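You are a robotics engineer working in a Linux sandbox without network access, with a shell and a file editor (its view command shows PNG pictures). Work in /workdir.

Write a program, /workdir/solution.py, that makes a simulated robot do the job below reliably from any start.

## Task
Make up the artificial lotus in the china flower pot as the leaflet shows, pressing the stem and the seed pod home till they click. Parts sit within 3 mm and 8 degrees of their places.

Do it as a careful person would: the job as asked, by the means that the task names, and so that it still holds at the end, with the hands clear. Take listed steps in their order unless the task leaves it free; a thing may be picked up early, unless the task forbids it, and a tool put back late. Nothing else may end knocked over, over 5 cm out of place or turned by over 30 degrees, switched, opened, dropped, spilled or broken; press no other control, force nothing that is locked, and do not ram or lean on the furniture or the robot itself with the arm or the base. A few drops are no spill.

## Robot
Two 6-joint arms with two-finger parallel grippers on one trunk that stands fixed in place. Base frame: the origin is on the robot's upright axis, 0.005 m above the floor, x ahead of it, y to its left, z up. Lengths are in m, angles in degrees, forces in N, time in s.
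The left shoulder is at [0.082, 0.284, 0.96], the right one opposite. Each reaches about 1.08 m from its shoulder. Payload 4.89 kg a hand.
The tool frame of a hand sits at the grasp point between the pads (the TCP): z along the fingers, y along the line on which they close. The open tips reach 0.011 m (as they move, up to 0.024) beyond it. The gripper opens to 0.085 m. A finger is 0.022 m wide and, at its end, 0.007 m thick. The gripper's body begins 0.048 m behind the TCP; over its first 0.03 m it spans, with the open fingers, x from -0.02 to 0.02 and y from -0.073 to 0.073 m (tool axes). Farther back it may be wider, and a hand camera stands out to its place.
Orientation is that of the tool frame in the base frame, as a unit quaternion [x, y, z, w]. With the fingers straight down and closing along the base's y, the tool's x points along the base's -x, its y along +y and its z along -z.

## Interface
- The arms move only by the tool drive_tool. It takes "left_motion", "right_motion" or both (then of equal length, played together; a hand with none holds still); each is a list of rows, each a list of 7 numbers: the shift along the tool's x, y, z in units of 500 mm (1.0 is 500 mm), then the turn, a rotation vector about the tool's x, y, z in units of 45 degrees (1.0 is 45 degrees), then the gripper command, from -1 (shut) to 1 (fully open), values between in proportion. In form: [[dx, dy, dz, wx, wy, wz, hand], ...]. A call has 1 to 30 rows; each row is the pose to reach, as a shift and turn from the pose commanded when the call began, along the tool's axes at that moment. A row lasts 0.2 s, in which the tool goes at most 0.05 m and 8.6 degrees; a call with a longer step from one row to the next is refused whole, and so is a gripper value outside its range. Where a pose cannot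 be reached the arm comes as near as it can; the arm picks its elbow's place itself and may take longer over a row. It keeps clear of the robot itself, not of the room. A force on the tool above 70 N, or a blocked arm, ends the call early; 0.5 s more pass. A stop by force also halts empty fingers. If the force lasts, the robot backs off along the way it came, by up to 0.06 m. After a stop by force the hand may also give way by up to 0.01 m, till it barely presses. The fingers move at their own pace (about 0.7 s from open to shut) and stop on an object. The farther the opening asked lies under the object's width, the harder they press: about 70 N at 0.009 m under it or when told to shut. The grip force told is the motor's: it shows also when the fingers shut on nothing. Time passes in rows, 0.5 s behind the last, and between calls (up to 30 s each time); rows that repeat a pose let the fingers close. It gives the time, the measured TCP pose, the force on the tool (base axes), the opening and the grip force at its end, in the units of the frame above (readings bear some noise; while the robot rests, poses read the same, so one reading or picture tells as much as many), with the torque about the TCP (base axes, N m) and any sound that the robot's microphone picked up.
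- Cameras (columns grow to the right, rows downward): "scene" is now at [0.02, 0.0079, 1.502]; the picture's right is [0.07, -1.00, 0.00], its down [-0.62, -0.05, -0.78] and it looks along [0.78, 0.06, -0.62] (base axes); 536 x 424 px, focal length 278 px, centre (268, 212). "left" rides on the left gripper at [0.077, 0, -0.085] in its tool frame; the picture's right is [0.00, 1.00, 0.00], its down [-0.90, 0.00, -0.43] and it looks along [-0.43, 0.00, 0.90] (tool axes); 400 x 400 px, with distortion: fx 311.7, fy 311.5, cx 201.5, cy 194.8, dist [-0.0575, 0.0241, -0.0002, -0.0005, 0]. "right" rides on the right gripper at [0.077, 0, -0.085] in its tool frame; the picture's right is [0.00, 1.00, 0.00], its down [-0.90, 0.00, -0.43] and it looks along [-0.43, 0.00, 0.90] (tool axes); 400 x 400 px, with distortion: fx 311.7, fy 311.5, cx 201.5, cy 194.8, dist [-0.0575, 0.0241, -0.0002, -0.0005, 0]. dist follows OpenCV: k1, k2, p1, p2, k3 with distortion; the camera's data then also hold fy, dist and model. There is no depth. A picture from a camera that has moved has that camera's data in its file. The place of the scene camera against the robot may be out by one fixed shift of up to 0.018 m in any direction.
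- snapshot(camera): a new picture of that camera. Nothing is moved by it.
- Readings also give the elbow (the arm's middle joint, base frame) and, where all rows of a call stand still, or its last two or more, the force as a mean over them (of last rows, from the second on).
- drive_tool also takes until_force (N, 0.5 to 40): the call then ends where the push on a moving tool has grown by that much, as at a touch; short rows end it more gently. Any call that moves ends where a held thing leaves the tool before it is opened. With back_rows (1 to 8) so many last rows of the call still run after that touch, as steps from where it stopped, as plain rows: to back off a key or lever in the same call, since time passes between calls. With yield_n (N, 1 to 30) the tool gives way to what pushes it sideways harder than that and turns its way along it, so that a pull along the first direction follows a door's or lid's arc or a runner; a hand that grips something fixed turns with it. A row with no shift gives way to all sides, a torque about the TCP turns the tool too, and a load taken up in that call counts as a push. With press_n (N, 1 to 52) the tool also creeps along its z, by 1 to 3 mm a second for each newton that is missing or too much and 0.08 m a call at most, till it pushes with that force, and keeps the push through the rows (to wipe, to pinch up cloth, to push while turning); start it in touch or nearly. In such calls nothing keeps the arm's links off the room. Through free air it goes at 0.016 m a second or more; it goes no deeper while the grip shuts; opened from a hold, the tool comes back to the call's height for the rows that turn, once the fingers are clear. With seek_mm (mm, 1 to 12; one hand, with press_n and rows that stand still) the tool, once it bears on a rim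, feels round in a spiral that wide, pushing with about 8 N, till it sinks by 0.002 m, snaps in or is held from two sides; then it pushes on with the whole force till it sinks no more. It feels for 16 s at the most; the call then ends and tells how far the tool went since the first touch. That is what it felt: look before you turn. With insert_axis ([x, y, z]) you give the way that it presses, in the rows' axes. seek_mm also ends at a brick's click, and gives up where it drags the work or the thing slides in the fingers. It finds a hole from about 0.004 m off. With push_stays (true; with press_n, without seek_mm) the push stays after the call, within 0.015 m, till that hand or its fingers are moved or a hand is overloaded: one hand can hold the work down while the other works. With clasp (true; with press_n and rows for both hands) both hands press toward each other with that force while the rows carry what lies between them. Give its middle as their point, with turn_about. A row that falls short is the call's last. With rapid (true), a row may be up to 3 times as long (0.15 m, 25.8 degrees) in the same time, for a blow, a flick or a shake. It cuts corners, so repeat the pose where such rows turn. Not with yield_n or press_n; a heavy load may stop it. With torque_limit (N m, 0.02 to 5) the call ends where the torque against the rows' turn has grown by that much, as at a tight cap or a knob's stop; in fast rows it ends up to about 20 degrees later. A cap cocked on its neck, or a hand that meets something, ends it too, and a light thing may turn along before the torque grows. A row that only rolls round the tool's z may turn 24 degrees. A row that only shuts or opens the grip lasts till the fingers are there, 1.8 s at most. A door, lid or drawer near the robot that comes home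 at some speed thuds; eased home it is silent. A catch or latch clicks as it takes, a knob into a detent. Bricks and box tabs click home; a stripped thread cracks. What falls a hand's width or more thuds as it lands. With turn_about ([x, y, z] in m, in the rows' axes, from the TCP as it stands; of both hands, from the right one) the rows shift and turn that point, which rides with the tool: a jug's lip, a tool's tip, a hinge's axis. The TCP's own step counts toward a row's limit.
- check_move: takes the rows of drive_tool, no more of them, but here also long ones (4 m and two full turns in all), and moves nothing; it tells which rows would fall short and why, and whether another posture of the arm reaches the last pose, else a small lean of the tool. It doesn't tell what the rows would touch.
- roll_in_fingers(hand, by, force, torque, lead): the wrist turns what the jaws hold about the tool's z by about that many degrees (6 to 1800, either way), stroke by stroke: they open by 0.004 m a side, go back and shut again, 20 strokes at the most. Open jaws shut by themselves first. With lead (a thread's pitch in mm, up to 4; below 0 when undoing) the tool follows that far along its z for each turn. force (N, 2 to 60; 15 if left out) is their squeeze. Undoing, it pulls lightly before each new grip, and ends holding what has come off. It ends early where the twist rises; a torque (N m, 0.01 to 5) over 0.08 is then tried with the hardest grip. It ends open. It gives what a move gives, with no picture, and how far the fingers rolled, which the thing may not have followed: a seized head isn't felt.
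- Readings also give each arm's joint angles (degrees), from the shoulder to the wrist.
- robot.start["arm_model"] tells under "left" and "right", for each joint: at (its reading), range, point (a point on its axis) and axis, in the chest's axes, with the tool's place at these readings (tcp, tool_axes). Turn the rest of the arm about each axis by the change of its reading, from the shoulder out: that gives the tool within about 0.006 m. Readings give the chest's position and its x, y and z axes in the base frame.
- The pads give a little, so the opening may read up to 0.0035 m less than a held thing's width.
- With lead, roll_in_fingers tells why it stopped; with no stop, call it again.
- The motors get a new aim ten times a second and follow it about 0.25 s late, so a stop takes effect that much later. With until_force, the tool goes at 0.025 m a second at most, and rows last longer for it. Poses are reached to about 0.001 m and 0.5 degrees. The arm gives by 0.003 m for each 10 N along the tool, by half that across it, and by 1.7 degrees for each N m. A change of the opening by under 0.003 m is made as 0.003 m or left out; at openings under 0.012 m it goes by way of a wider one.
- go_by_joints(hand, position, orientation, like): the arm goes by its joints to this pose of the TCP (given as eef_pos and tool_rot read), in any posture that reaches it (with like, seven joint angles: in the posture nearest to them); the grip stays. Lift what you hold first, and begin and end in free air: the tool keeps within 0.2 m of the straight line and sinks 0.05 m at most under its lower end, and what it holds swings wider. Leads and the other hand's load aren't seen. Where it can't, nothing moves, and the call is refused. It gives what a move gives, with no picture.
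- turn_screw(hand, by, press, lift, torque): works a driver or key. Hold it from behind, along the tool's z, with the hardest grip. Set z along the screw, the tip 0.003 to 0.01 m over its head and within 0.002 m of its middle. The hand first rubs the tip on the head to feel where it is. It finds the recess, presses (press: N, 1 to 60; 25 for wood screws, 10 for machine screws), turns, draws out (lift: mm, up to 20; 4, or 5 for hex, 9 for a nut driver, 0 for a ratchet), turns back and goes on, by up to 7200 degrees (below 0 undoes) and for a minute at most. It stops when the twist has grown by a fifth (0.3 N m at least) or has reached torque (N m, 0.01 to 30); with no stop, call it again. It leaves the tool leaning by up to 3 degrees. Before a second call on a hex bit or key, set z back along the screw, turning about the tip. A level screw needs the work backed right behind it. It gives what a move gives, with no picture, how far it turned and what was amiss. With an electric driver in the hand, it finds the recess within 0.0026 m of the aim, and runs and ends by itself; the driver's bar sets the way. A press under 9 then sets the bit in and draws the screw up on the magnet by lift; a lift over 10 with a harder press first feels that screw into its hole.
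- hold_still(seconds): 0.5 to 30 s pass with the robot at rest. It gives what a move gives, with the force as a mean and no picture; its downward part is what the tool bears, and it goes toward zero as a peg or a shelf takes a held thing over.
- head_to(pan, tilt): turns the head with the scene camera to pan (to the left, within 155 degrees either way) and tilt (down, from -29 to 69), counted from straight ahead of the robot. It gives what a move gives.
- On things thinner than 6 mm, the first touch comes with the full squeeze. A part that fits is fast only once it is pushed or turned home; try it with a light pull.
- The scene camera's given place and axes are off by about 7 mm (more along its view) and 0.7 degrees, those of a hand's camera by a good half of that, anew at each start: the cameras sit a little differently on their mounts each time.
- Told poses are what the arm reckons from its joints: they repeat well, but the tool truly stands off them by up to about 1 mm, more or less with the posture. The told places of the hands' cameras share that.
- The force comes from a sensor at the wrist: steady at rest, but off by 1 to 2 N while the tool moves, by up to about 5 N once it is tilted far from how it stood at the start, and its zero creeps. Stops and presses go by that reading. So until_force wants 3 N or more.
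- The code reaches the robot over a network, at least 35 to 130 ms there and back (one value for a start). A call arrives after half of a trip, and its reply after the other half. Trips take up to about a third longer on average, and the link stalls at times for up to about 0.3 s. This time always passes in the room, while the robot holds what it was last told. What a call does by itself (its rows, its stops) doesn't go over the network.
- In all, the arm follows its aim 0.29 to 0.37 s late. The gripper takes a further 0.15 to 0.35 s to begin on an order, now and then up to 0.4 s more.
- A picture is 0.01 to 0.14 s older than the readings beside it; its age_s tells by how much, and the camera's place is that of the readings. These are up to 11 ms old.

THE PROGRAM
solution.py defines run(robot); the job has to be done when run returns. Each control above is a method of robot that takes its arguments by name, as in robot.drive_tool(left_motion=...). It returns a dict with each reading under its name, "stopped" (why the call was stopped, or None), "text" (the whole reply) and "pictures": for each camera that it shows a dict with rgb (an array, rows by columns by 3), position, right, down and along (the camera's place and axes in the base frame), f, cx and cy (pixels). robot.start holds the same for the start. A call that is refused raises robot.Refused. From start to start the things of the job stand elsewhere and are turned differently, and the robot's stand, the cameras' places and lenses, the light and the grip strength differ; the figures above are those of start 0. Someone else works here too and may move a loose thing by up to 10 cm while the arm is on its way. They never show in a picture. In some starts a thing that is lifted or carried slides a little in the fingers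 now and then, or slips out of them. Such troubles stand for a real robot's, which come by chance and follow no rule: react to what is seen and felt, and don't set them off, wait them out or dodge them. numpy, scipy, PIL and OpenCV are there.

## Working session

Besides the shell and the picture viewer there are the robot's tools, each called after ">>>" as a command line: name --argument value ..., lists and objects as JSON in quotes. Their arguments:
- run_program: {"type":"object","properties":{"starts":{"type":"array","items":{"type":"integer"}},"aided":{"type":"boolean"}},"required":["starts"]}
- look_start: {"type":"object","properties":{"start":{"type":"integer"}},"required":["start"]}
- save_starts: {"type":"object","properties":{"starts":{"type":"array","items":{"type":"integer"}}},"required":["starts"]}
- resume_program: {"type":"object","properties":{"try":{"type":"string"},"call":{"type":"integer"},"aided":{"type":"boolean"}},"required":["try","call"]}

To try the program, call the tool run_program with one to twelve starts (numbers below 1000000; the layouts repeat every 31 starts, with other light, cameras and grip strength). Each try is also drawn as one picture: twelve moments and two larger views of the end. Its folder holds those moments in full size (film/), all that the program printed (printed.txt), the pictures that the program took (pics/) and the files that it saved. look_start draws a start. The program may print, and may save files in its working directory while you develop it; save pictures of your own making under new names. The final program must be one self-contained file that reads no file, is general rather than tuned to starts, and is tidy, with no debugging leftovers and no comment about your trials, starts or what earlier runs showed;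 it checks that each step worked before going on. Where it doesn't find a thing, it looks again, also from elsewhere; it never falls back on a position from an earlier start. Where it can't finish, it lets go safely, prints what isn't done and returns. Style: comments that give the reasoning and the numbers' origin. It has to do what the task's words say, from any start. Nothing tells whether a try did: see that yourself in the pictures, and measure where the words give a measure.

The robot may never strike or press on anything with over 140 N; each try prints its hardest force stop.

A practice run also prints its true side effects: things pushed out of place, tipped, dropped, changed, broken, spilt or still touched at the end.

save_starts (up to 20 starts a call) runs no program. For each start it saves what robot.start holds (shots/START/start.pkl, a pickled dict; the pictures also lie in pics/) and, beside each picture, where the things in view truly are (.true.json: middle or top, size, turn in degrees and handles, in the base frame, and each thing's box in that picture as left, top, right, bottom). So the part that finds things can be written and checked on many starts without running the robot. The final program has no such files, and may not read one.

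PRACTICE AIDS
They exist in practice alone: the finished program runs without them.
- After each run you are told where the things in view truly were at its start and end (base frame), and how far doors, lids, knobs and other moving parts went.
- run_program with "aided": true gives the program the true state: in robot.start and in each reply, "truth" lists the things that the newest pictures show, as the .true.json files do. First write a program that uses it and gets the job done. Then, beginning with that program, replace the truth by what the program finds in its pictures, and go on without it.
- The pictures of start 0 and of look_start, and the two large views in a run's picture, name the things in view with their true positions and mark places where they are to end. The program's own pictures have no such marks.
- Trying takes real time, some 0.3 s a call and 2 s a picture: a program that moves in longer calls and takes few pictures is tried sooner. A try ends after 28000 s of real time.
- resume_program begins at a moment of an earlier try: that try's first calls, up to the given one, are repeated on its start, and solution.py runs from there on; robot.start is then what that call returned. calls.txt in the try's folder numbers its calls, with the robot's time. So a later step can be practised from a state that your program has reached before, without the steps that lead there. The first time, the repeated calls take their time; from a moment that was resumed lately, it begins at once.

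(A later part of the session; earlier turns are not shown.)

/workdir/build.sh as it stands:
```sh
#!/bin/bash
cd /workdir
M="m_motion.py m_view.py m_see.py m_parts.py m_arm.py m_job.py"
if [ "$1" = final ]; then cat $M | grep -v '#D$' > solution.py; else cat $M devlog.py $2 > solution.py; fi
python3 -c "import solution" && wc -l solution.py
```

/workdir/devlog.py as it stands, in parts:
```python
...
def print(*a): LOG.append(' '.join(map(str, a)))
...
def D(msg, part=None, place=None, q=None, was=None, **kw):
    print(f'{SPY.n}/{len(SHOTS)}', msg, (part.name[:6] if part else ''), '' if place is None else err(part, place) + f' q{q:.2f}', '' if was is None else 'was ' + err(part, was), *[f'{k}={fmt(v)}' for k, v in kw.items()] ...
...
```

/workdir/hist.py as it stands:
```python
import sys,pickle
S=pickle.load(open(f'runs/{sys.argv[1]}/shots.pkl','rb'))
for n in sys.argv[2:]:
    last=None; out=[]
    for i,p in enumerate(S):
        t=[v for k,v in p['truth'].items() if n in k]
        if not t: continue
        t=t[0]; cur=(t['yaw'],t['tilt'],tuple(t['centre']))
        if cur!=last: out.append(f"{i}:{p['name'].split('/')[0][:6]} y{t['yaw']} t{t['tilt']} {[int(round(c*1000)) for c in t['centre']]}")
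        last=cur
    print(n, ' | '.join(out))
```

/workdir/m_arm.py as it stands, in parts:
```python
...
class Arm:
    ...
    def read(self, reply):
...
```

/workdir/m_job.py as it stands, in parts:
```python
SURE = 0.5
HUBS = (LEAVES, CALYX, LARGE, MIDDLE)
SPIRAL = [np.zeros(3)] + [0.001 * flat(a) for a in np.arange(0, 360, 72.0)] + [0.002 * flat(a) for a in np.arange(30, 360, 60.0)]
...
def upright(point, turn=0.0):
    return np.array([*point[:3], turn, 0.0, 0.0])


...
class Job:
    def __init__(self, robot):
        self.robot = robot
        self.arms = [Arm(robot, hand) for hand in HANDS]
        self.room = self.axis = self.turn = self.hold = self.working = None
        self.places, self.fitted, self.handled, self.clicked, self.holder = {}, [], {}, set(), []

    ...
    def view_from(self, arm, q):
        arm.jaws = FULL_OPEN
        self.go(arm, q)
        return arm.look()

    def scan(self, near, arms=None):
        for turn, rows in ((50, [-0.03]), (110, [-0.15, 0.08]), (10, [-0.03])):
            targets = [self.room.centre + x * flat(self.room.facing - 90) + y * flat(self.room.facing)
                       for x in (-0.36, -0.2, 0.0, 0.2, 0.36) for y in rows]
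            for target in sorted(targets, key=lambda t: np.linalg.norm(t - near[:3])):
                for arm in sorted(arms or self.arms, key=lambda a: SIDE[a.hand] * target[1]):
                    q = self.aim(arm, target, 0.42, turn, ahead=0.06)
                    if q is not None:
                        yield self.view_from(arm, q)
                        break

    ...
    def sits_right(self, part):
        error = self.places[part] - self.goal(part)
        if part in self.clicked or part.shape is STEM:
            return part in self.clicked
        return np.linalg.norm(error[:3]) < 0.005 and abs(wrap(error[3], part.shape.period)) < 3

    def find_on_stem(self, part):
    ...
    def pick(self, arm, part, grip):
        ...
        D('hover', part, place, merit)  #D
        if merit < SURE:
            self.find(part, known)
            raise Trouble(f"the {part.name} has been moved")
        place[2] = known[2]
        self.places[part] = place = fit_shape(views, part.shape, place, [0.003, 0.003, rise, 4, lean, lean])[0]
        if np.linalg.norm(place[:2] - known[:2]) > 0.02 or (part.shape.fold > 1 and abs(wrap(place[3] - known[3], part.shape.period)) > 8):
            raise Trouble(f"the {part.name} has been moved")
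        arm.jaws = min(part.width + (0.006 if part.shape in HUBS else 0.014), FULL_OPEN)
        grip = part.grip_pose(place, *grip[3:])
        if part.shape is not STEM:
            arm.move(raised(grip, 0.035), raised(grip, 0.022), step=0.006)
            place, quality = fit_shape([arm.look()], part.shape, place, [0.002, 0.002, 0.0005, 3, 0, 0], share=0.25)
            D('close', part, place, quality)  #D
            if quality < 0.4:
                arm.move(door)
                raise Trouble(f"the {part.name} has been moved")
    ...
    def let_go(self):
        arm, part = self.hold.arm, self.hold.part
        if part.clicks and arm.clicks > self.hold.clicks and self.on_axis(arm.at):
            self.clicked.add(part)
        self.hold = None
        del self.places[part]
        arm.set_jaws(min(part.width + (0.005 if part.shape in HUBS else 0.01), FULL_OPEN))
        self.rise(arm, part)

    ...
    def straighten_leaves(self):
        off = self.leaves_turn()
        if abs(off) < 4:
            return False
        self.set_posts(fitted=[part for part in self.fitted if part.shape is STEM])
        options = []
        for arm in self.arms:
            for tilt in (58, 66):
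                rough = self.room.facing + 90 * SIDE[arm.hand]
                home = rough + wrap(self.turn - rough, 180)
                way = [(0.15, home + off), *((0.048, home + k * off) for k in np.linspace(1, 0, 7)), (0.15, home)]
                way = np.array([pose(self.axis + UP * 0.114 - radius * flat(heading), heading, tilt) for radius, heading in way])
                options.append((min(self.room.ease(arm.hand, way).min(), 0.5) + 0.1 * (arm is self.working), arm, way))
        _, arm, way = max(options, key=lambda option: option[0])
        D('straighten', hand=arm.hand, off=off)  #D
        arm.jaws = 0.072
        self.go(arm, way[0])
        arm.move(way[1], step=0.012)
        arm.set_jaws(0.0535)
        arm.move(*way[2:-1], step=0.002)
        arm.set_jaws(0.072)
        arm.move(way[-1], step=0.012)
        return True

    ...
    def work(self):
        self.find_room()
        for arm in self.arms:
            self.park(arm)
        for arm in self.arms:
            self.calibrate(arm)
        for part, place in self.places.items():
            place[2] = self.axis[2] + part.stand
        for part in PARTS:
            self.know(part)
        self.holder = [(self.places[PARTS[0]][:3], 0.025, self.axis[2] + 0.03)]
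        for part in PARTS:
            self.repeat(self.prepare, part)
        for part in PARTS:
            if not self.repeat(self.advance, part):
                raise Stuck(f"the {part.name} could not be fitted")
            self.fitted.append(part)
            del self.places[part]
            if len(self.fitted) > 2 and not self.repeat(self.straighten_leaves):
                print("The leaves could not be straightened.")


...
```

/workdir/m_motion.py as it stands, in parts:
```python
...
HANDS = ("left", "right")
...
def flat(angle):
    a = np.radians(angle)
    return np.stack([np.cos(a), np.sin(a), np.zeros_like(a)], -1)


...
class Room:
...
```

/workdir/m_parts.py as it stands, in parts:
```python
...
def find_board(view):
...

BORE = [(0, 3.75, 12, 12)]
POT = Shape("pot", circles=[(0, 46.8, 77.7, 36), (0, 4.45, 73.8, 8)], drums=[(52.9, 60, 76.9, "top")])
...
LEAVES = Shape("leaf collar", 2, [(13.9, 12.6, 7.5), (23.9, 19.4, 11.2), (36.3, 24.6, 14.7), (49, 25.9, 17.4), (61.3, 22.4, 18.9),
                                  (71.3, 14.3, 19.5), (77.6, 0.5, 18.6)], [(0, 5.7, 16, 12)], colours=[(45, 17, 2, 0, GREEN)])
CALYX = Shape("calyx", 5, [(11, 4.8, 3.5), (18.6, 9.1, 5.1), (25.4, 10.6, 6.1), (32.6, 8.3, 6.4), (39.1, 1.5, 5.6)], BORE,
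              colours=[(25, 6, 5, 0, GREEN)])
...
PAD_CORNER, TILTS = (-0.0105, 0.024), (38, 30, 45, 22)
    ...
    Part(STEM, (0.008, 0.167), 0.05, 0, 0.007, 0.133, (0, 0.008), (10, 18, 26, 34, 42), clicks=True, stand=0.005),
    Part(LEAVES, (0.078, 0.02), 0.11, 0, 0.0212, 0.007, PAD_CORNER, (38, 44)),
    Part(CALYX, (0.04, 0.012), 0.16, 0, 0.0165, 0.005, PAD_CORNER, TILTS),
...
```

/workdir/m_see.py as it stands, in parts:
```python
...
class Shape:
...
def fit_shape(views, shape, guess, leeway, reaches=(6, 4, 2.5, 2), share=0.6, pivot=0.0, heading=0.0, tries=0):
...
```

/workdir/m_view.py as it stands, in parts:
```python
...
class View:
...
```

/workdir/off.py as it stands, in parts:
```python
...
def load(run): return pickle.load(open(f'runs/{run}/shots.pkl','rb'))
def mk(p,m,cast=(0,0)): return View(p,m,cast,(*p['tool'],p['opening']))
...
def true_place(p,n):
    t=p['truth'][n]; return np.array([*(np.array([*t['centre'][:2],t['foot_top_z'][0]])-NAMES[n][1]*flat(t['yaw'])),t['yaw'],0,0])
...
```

```bash
cd /workdir && for n in leaf calyx large middle; do echo -n "$n: "; grep -h "grip $n" runs/022*/log.txt | sed 's/.* //' | tr '\n' ' '; echo; done; grep -h "straighten\|reloc" runs/022*/log.txt; grep -B4 -A6 -m1 '!!' runs/022_start21/log.txt | cut -c1-130; grep "^10[4-7] " runs/022_start21/forces.txt | cut -c1-100; grep "plan\|CHECK\|leaves" runs/022_start26/log.txt | cut -c1-125; grep CHECK runs/022_start25/log.txt | cut -c1-125
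```

```text
leaf: -5.7] 0.3] -4.9] -6.3] -6.1] -5.6] -6.5] 1.0] 
calyx: -1.3] -0.6] -0.5] -0.6] -0.3] -1.1] 
large: -0.4] 0.2] 0.3] 0.2] 1.1] -0.0] 
middle: 0.6] 0.6] 0.3] 0.5] 1.0] 0.0] 
95/36 axis by tip  [0.8 -0.1 -0.7 0.0 0.0 0.0] t0 q0.85 
98/38 hover leaf c [0.6 0.5 -0.4 0.1 0.0 0.0] t0 q0.96 
100/39 close leaf c [0.7 0.4 -0.5 0.1 0.0 0.0] t0 q1.00 
105/39 grip leaf c [0.7 0.4 -0.5 0.1 0.0 0.0] t0 q0.00  o=19.90 sq=20.10 off=[-0.2 0.1 -4.9]
  !! 106 stopped in row 7 (left hand): the held thing left the tool; the commanded pose is now the measured one
Trying again: stopped in row 7 (left hand): the held thing left the tool; the commanded pose is now the measured one.
114/42 CHECK leaf c [123.5 -249.5 107.3 -12.7 0.0 0.0] t0 q0.16  off=[-1.4 -1.4 -1.2] turn=4.83
116/43 found leaf c [-0.6 0.2 0.2 0.2 0.2 0.9] t0 q0.95 
116/43 plan leaf collar    hand=left ease=0.55 turn=50.00 tilt=38.00 swing=-17.71
122/46 axis by pot  [0.7 -0.3 -0.0 0.0 0.0 0.0] t0 q0.82 
122/46 axis by tip  [0.8 -0.3 -0.6 0.0 0.0 0.0] t0 q0.75 
104 take/pick/feel_down at=[676.5 432.9 749.3] f=[-0.7 -0.3 4.3] m=[7.0 11.0 5.0] o=23.5 
105 fit/take/pick/set_jaws at=[676.2 432.8 749.3] f=[0.2 -0.8 4.8] m=[4.0 7.0 4.0] o=19.9 
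106 fit/take/move at=[676.4 432.9 789.8] f=[-0.9 -0.7 0.9] m=[11.0 -3.0 8.0] o=15.6 STOP
107 repeat/free_hand/let_go/set_jaws at=[676.5 433.0 789.9] f=[-0.7 -0.8 0.8] m=[12.0 -2.0 8.0] o=26
47/21 plan stem    hand=left ease=1.77 turn=55.00 tilt=10.00 swing=0.00
92/33 CHECK stem [-0.5 0.0 -0.1 0.0 0.0 0.0] t0 q0.90  off=[0.1 -0.0 0.6] turn=-7.59
92/33 plan leaf collar    hand=left ease=0.67 turn=35.00 tilt=38.00 swing=-7.91
159/47 CHECK leaf c [0.1 0.2 -0.8 -0.3 0.0 0.0] t0 q0.84  off=[0.7 0.2 -0.1] turn=23.18
159/47 plan leaf collar    hand=left ease=0.76 turn=55.00 tilt=38.00 swing=-23.18
190/55 CHECK leaf c [-0.5 -0.4 -0.4 0.0 0.0 0.0] t0 q0.83  off=[0.1 -0.4 0.3] turn=-0.46
190/55 plan calyx    hand=left ease=1.50 turn=55.00 tilt=38.00 swing=-0.01
228/66 CHECK calyx [0.0 -0.4 -0.4 -0.3 0.0 0.0] t0 q0.74  off=[0.7 0.3 0.3] turn=0.16
230/67 leaves leaf c [-0.2 -0.7 -0.6 0.6 0.0 0.0] t0 q0.57  off=0.07 tilt=65.00
230/67 plan large petal ring    hand=right ease=0.51 turn=55.00 tilt=38.00 swing=22.94
270/78 CHECK large  [-0.6 0.3 -1.2 0.1 0.0 0.0] t0 q0.90  off=[0.4 -0.2 -0.5] turn=0.55
272/79 leaves leaf c [-0.5 0.1 -0.8 -0.5 0.0 0.0] t0 q0.51  off=-1.00 tilt=65.00
272/79 plan middle petal ring    hand=right ease=1.88 turn=55.00 tilt=38.00 swing=-1.41
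307/90 CHECK middle [-0.6 0.7 -0.5 -0.4 0.0 0.0] t0 q0.90  off=[-0.2 -0.6 -0.9] turn=0.56
309/91 leaves leaf c [-1.0 -0.0 -0.5 -0.8 0.0 0.0] t0 q0.55  off=-1.26 tilt=65.00
309/91 plan small petal ring    hand=right ease=0.53 turn=60.13 tilt=52.00 swing=14.87
343/102 CHECK small  [-1.0 0.9 -0.7 0.4 0.0 0.0] t0 q0.70  off=[0.3 -0.0 -1.0] turn=-0.12
345/103 leaves leaf c [-0.7 -0.1 -0.7 -0.6 0.0 0.0] t0 q0.51  off=-1.12 tilt=65.00
345/103 plan seed pod    hand=left ease=0.90 turn=120.00 tilt=12.00 swing=0.84
380/114 CHECK seed p [-0.6 0.6 0.3 -0.6 0.0 0.0] t0 q0.96  off=[-0.3 0.4 1.9] turn=-0.08
403/117 CHECK seed p [-0.6 0.3 -0.2 -0.5 0.0 0.0] t0 q0.98  off=[-0.3 0.1 0.5] turn=-0.04
405/118 leaves leaf c [-0.3 -0.5 -0.3 0.4 0.0 0.0] t0 q0.55  off=-0.10 tilt=65.00
84/33 CHECK stem [0.3 -0.7 0.2 0.0 0.0 0.0] t0 q0.89  off=[-0.2 -0.4 1.2] turn=1.81
128/44 CHECK leaf c [0.5 -0.5 0.3 0.1 0.0 0.0] t0 q0.80  off=[0.3 0.5 1.3] turn=2.15
166/55 CHECK calyx [-0.0 -0.4 0.4 0.3 0.0 0.0] t0 q0.72  off=[-0.3 -0.2 1.4] turn=-0.66
207/67 CHECK large  [0.2 -0.5 -1.3 0.2 0.0 0.0] t0 q0.92  off=[0.1 0.3 -0.2] turn=0.20
244/79 CHECK middle [-0.1 -0.3 -1.8 -0.1 0.0 0.0] t0 q0.91  off=[0.6 -0.1 -0.8] turn=0.35
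277/91 CHECK small  [0.0 -0.2 -1.7 -0.1 0.0 0.0] t0 q0.74  off=[-0.3 0.3 -0.7] turn=-0.12
314/103 CHECK seed p [-0.3 -0.0 0.2 -0.4 0.0 0.0] t0 q0.90  off=[0.2 0.0 3.2] turn=-0.43
333/106 CHECK seed p [0.6 -0.7 -0.2 0.6 0.0 0.0] t0 q0.93  off=[0.2 0.4 1.8] turn=-0.42
```

```bash
cd /workdir && cat > t20.py <<'E'
from off import *
import glob
BOARD = Shape("board", 2, [(370, y, 0) for y in range(0, 150, 25)] + [(x, 150, 0) for x in np.linspace(370, 0, 16)])
for r in sorted(glob.glob('runs/02[12]_start*')+glob.glob('runs/018_start*')):
    S=load(r[5:]); n=int(r.split('start')[1]); st=pickle.load(open(f'shots/{n}/start.pkl','rb'))
    sc,f,c=find_board(View(st['pictures']['scene'])); O=true_place(S[5],'china flower pot'); M={h:[p for p in S if p['hand']==h][-1]['mount'] for h in HANDS}
    views=[mk(p,M[p['hand']]) for p in S[:24] if 'scan' in p['name']]
    eye=st['pictures']['scene']['position']; c2=eye+(c-eye)*(O[2]-eye[2])/(c[2]-eye[2])
    pl,q=fit_shape(views,BOARD,upright(c2,f-90),[.015,.015,.0005,2,0,0],(20,10,5,2.5),share=.1)
    tc=O[:3]+.02*flat(O[3]+90)
    print(n,len(views),'scene',round(f-90-O[3],1),(c-tc)*1000,(c2-tc)[:2]*1000,'hand',round(pl[3]-O[3],1),(pl[:3]-tc)*1000,round(q,2))
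E
python3 t20.py
```

```text
11 4 scene 0.0 [-16.  -7.   2.] [-13.95  -6.94] hand -0.3 [-0.28 -0.34 -1.1 ] 0.96
12 5 scene -0.5 [ 3.82  1.95 -2.  ] [1.79 2.06] hand -0.4 [-0.18 -0.4  -2.5 ] 0.93
13 5 scene 0.5 [  5.74  14.36 -10.  ] [-4.21 13.06] hand 0.4 [ 0.61 -0.07 -1.51] 0.9
14 5 scene 0.0 [ -8.96  16.28 -28.  ] [-30.44  30.41] hand -0.8 [-18.8   13.44  -1.29] 0.47
15 5 scene 0.0 [-15.33   7.22 -17.  ] [-33.51   6.  ] hand -2.6 [-34.99  -4.49  -0.22] 0.36
16 4 scene 0.5 [-15.3   -5.98  -9.  ] [-25.01  -6.53] hand 5.2 [-23.23   0.23  -0.48] 0.1
17 5 scene -0.5 [-19.08  -1.57  -7.  ] [-26.62  -1.99] hand -1.5 [-30.34  -3.55  -0.35] 0.45
3 5 scene 0.5 [-10.25  16.74  -2.  ] [-12.3   16.87] hand 0.2 [ 0.09  0.2  -2.02] 0.9
27 4 scene 0.5 [ 10.05 -13.07   6.  ] [ 16.76 -11.59] hand -0.3 [ 0.03  0.37 -1.61] 0.55
14 5 scene 0.0 [ -8.96  16.28 -28.  ] [-30.44  30.41] hand -0.8 [-18.71  13.36  -1.62] 0.46
16 4 scene 0.5 [-15.3   -5.98  -9.  ] [-25.01  -6.53] hand 5.2 [-23.62   0.27  -0.46] 0.1
21 5 scene 0.5 [-11.9   20.22  -8.  ] [-20.26  18.29] hand 0.1 [ 0.09 -0.59 -2.22] 0.92
25 5 scene -2.0 [  2.03  -6.43 -16.  ] [-13.9   -5.25] hand -0.3 [ 0.11 -0.63 -2.05] 0.95
26 5 scene 0.5 [ 15.66   7.21 -25.  ] [-10.32   2.04] hand 0.3 [-0.65  1.02 -1.72] 0.89
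8 5 scene 0.5 [-5.72  5.93 -5.  ] [-10.19   3.45] hand 0.0 [-0.01  0.94 -1.34] 0.91
```

```bash
cd /workdir && sed -i 's/\[.015,.015,.0005,2,0,0\],(20,10,5,2.5),share=.1)/[.02,.02,.001,1,0,0],(16,10,5,2.5),share=.1,tries=300)/; s/upright(c2,f-90)/upright([*c[:2],O[2]],f-90)/; s/,(c-tc)\*1000,(c2-tc)\[:2\]\*1000//; s/round(q,2))$/round(q,2),end=" | ")/' t20.py && python3 t20.py; python3 - <<'E'
s=open('m_parts.py').read()
s=s.replace('BORE = [','BOARD = Shape("board", 2, [(370, y, 0) for y in range(0, 150, 25)] + [(x, 150, 0) for x in np.linspace(370, 0, 16)])\nBORE = [',1)
s=s.replace("0.0212, 0.007, PAD_CORNER, (38, 44))","0.0212, 0.008, PAD_CORNER, (38, 44))")
open('m_parts.py','w').write(s)
s=open('m_job.py').read()
s=s.replace("HUBS = (LEAVES, CALYX,","HUBS = (CALYX,")
s=s.replace("""                        yield self.view_from(arm, q)
""","""                        self.scans.append(self.view_from(arm, q))
                        yield self.scans[-1]
""")
s=s.replace("self.clicked, self.holder = {}, [], {}, set(), []","self.clicked, self.holder, self.scans = {}, [], {}, set(), [], []")
s=s.replace("""        self.holder = [(self""","""        board, quality = fit_shape(self.scans, BOARD, upright(self.room.centre, self.turn), [0.02, 0.02, 0.001, 1, 0, 0], (16, 10, 5, 2.5), 0.1, tries=300)
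        D('board', q0=quality, turn=board[3] - self.turn)  #D
        if quality > 0.7:
            self.room, self.turn = Room([*board[:2], self.axis[2]], board[3] + 90), board[3]
        self.holder = [(self""")
s=s.replace("part.shape.period)) < 3\n","part.shape.period)) < 2.5\n").replace("if abs(off) < 4:","if abs(off) < 3.5:")
s=s.replace("(0.006 if part.shape in HUBS else 0.014)","(0.006 if part.shape in (LEAVES, *HUBS) else 0.014)").replace("(0.005 if part.shape in HUBS else 0.01)","(0.005 if part.shape in (LEAVES, *HUBS) else 0.01)")
open('m_job.py','w').write(s)
E
cat > ex8.py <<'E'
# test of the leaf straightening: set the leaves down crooked
_goal = Job.goal
def _g(s, part):
    g = _goal(s, part)
    if part.shape is LEAVES and part not in s.fitted: g[3] += 20 if s.axis[1] > 0.2 else -14
    return g
Job.goal = _g
_st = Job.straighten_leaves
Job.straighten_leaves = lambda s: len(s.fitted) == 7 and _st(s)
E
./build.sh dev ex8.py
```

```text
11 4 scene 0.0 hand -0.3 [-0.27 -0.37 -1.15] 0.97 | 12 5 scene -0.5 hand -0.4 [-0.17 -0.33 -2.65] 0.96 | 13 5 scene 0.5 hand 0.4 [ 0.63 -0.08 -1.59] 0.92 | 14 5 scene 0.0 hand -0.4 [ 0.1  -0.89 -1.64] 0.98 | 15 5 scene 0.0 hand -0.1 [-0.19  0.38 -1.52] 0.93 | 16 4 scene 0.5 hand -0.4 [-0.36 -0.37 -1.69] 0.96 | 17 5 scene -0.5 hand -0.2 [ 0.31 -0.29 -0.89] 0.96 | 3 5 scene 0.5 hand 0.2 [ 0.13  0.46 -2.24] 0.92 | 27 4 scene 0.5 hand -0.3 [-0.07  0.23 -1.94] 0.96 | 14 5 scene 0.0 hand -0.4 [ 0.15 -1.   -1.88] 0.99 | 16 4 scene 0.5 hand -0.4 [-0.76 -0.75 -1.74] 0.96 | 21 5 scene 0.5 hand 0.1 [ 0.1  -0.59 -2.31] 0.95 | 25 5 scene -2.0 hand -0.3 [ 0.13 -0.54 -2.23] 0.95 | 26 5 scene 0.5 hand 0.3 [-0.65  1.04 -1.82] 0.9 | 8 5 scene 0.5 hand 0.0 [ 0.02  0.93 -1.43] 0.92 | 1251 solution.py
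```

>>> run_program --starts '[28,24,2]' --aided true

```text
start 28: the program ran to its end; ended at 544 s after 348 calls; force stops 0; side effects: none; picture: runs/023_start28/film.png
truly, at the start (base frame, m): china flower pot middle [0.688, 0.351, 0.787], turned -58.0 degrees; leaf collar middle [0.499, 0.551, 0.759], turned -50.0 degrees; lotus calyx middle [0.722, 0.497, 0.755], turned -58.0 degrees; large petal ring middle [0.881, 0.164, 0.761], turned -58.0 degrees; middle petal ring middle [0.722, 0.192, 0.766], turned -58.0 degrees; small petal ring middle [0.84, 0.315, 0.767], turned -58.0 degrees; lotus stem middle [0.649, 0.585, 0.838], turned -58.0 degrees; lotus seed pod middle [0.569, 0.43, 0.763], turned -58.0 degrees
truly, at the end (base frame, m): china flower pot middle [0.689, 0.351, 0.787], turned -58.0 degrees; leaf collar middle [0.688, 0.351, 0.869], turned -38.0 degrees; large petal ring middle [0.688, 0.351, 0.933], turned -58.0 degrees; middle petal ring middle [0.69, 0.35, 0.949], turned -40.0 degrees; small petal ring middle [0.689, 0.351, 0.962], turned -83.0 degrees; lotus stem middle [0.689, 0.351, 0.883], turned -58.0 degrees; lotus seed pod middle [0.689, 0.351, 0.972], turned -38.0 degrees; dark grey work board middle [0.705, 0.361, 0.76], turned -58.0 degrees
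END stem:1.0/0 leaf :1.4/20 calyx:0.3/20 large:1.0/20 middl:1.2/19 small:0.0/20 seed :1.0/20 NOTES ['149 the pot has been moved', 'moved lotus seed pod 0.082 @107', '302 the seed pod has been moved', '311 the seed pod has been moved']

start 24: the program ran to its end; ended at 520 s after 340 calls; force stops 0; side effects: none; picture: runs/023_start24/film.png
truly, at the start (base frame, m): china flower pot middle [0.767, -0.014, 0.783], turned -99.0 degrees; leaf collar middle [0.756, 0.262, 0.755], turned -91.0 degrees; lotus calyx middle [0.888, 0.075, 0.751], turned -99.0 degrees; large petal ring middle [0.696, -0.325, 0.756], turned -97.0 degrees; middle petal ring middle [0.688, -0.155, 0.761], turned -99.0 degrees; small petal ring middle [0.858, -0.14, 0.762], turned -99.0 degrees; lotus stem middle [0.891, 0.189, 0.834], turned -99.0 degrees; lotus seed pod middle [0.729, 0.124, 0.759], turned -99.0 degrees; dark grey work board middle [0.787, -0.017, 0.756], turned -99.0 degrees
truly, at the end (base frame, m): china flower pot middle [0.767, -0.014, 0.783], turned -99.0 degrees; leaf collar middle [0.767, -0.013, 0.865], turned -113.0 degrees; large petal ring middle [0.767, -0.014, 0.928], turned -87.0 degrees; middle petal ring middle [0.766, -0.016, 0.945], turned -115.0 degrees; small petal ring middle [0.768, -0.014, 0.958], turned -98.0 degrees; lotus stem middle [0.767, -0.014, 0.879], turned -99.0 degrees; lotus seed pod middle [0.767, -0.014, 0.968], turned -113.0 degrees
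END stem:0.0/0 leaf :1.0/-14 calyx:1.5/-14 large:0.0/-13 middl:0.4/-15 small:1.0/-14 seed :1.0/-14 NOTES ['144 the pot has been moved']

start 2: the program ran to its end; ended at 547 s after 360 calls; force stops 0; side effects: none; picture: runs/023_start2/film.png
truly, at the start (base frame, m): china flower pot middle [0.762, -0.185, 0.773], turned -103.0 degrees; leaf collar middle [0.767, 0.091, 0.745], turned -95.0 degrees; lotus calyx middle [0.888, -0.104, 0.741], turned -103.0 degrees; large petal ring middle [0.742, -0.534, 0.747], turned -10.0 degrees; middle petal ring middle [0.676, -0.322, 0.752], turned -103.0 degrees; small petal ring middle [0.846, -0.316, 0.753], turned -103.0 degrees; lotus stem middle [0.898, 0.011, 0.824], turned -103.0 degrees; lotus seed pod middle [0.732, -0.045, 0.749], turned -103.0 degrees
truly, at the end (base frame, m): china flower pot middle [0.762, -0.185, 0.773], turned -103.0 degrees; leaf collar middle [0.762, -0.185, 0.855], turned -115.0 degrees; large petal ring middle [0.762, -0.185, 0.918], turned 0.0 degrees; middle petal ring middle [0.761, -0.188, 0.935], turned -117.0 degrees; small petal ring middle [0.762, -0.185, 0.948], turned -100.0 degrees; lotus stem middle [0.762, -0.185, 0.869], turned -102.0 degrees; lotus seed pod middle [0.762, -0.185, 0.958], turned -118.0 degrees
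END stem:0.0/1 leaf :0.0/-12 calyx:0.7/-13 large:0.0/-12 middl:0.7/-13 small:0.0/-12 seed :1.0/-15 NOTES ['137 the pot has been moved', 'moved large petal ring 0.074 @65', '189 the large petal ring has been moved', '198 the large petal ring has been moved']
```

```bash
cd /workdir && grep -A14 -m1 "plan large" runs/023_start2/log.txt | cut -c1-120;  grep -A13 -m1 "plan seed" runs/023_start28/log.txt | cut -c1-120; python3 hist.py 023_start28 pod;  python3 hist.py 023_start2 large
```

```text
176/60 plan large petal ring    hand=right ease=2.25 turn=55.00 tilt=38.00 swing=9.63
183/63 axis by calyx  [0.5 -0.1 0.9 0.0 0.0 0.0] t0 q0.80 
183/63 axis by tip  [0.5 0.1 0.3 0.0 0.0 0.0] t0 q0.65 
186/65 hover large  [0.3 0.6 0.6 -0.1 0.0 0.0] t0 q1.00 
188/66 close large  [22.8 -68.1 0.7 1.6 0.0 0.0] t0 q0.11 
Trying again: the large petal ring has been moved.
189/66 plan large petal ring    hand=right ease=2.25 turn=55.00 tilt=38.00 swing=9.65
195/69 axis by calyx  [0.7 0.0 0.4 0.0 0.0 0.0] t0 q0.82 
195/69 axis by tip  [0.6 0.2 0.4 0.0 0.0 0.0] t0 q0.68 
198/71 hover large  [-0.1 0.2 0.8 -0.0 0.0 0.0] t0 q1.00 
Trying again: the large petal ring has been moved.
198/71 plan large petal ring    hand=right ease=2.25 turn=55.00 tilt=38.00 swing=9.65
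204/74 axis by calyx  [0.4 0.1 0.5 0.0 0.0 0.0] t0 q0.80 
204/74 axis by tip  [0.4 0.3 0.6 0.0 0.0 0.0] t0 q0.69 
207/76 hover large  [0.2 0.2 0.5 -0.1 0.0 0.0] t0 q1.00 
290/102 plan seed pod    hand=left ease=0.88 turn=120.00 tilt=12.00 swing=20.11
296/105 axis by small petal ring  [-0.5 0.5 -0.4 0.0 0.0 0.0] t0 q0.73 
296/105 axis by tip  [-0.9 -0.1 1.5 0.0 0.0 0.0] t0 q0.58 
299/107 hover seed p [0.1 0.5 0.0 -0.2 0.0 0.0] t0 q1.00 
301/108 close seed p [-79.9 -19.6 0.3 5.8 0.0 0.0] t0 q0.00 
Trying again: the seed pod has been moved.
302/108 plan seed pod    hand=left ease=0.53 turn=115.00 tilt=12.00 swing=19.98
308/111 axis by small petal ring  [-0.5 0.5 -0.0 0.0 0.0 0.0] t0 q0.73 
308/111 axis by tip  [-0.5 0.1 3.1 0.0 0.0 0.0] t0 q0.61 
311/113 hover seed p [-0.1 1.0 0.2 0.4 0.0 0.0] t0 q0.89 
Trying again: the seed pod has been moved.
311/113 plan seed pod    hand=left ease=0.77 turn=70.00 tilt=44.00 swing=25.17
317/116 axis by small petal ring  [-0.6 0.5 0.1 0.0 0.0 0.0] t0 q0.75 
317/116 axis by tip  [-0.6 0.2 0.3 0.0 0.0 0.0] t0 q0.78 
pod 0:view_f y-58.0 t0 [569, 430, 763] | 107:pick y-64.0 t0 [649, 450, 763] | 119:pot_mo y-39.0 t1 [689, 351, 1019] | 121:survey y-38.0 t0 [689, 351, 972]
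large 0:view_f y-10.0 t0 [742, -534, 747] | 65:pick y-10.0 t0 [720, -463, 747] | 77:pot_mo y0.0 t0 [762, -185, 988] | 79:survey y0.0 t0 [762, -185, 919] | 90:survey y0.0 t0 [762, -185, 918]
```

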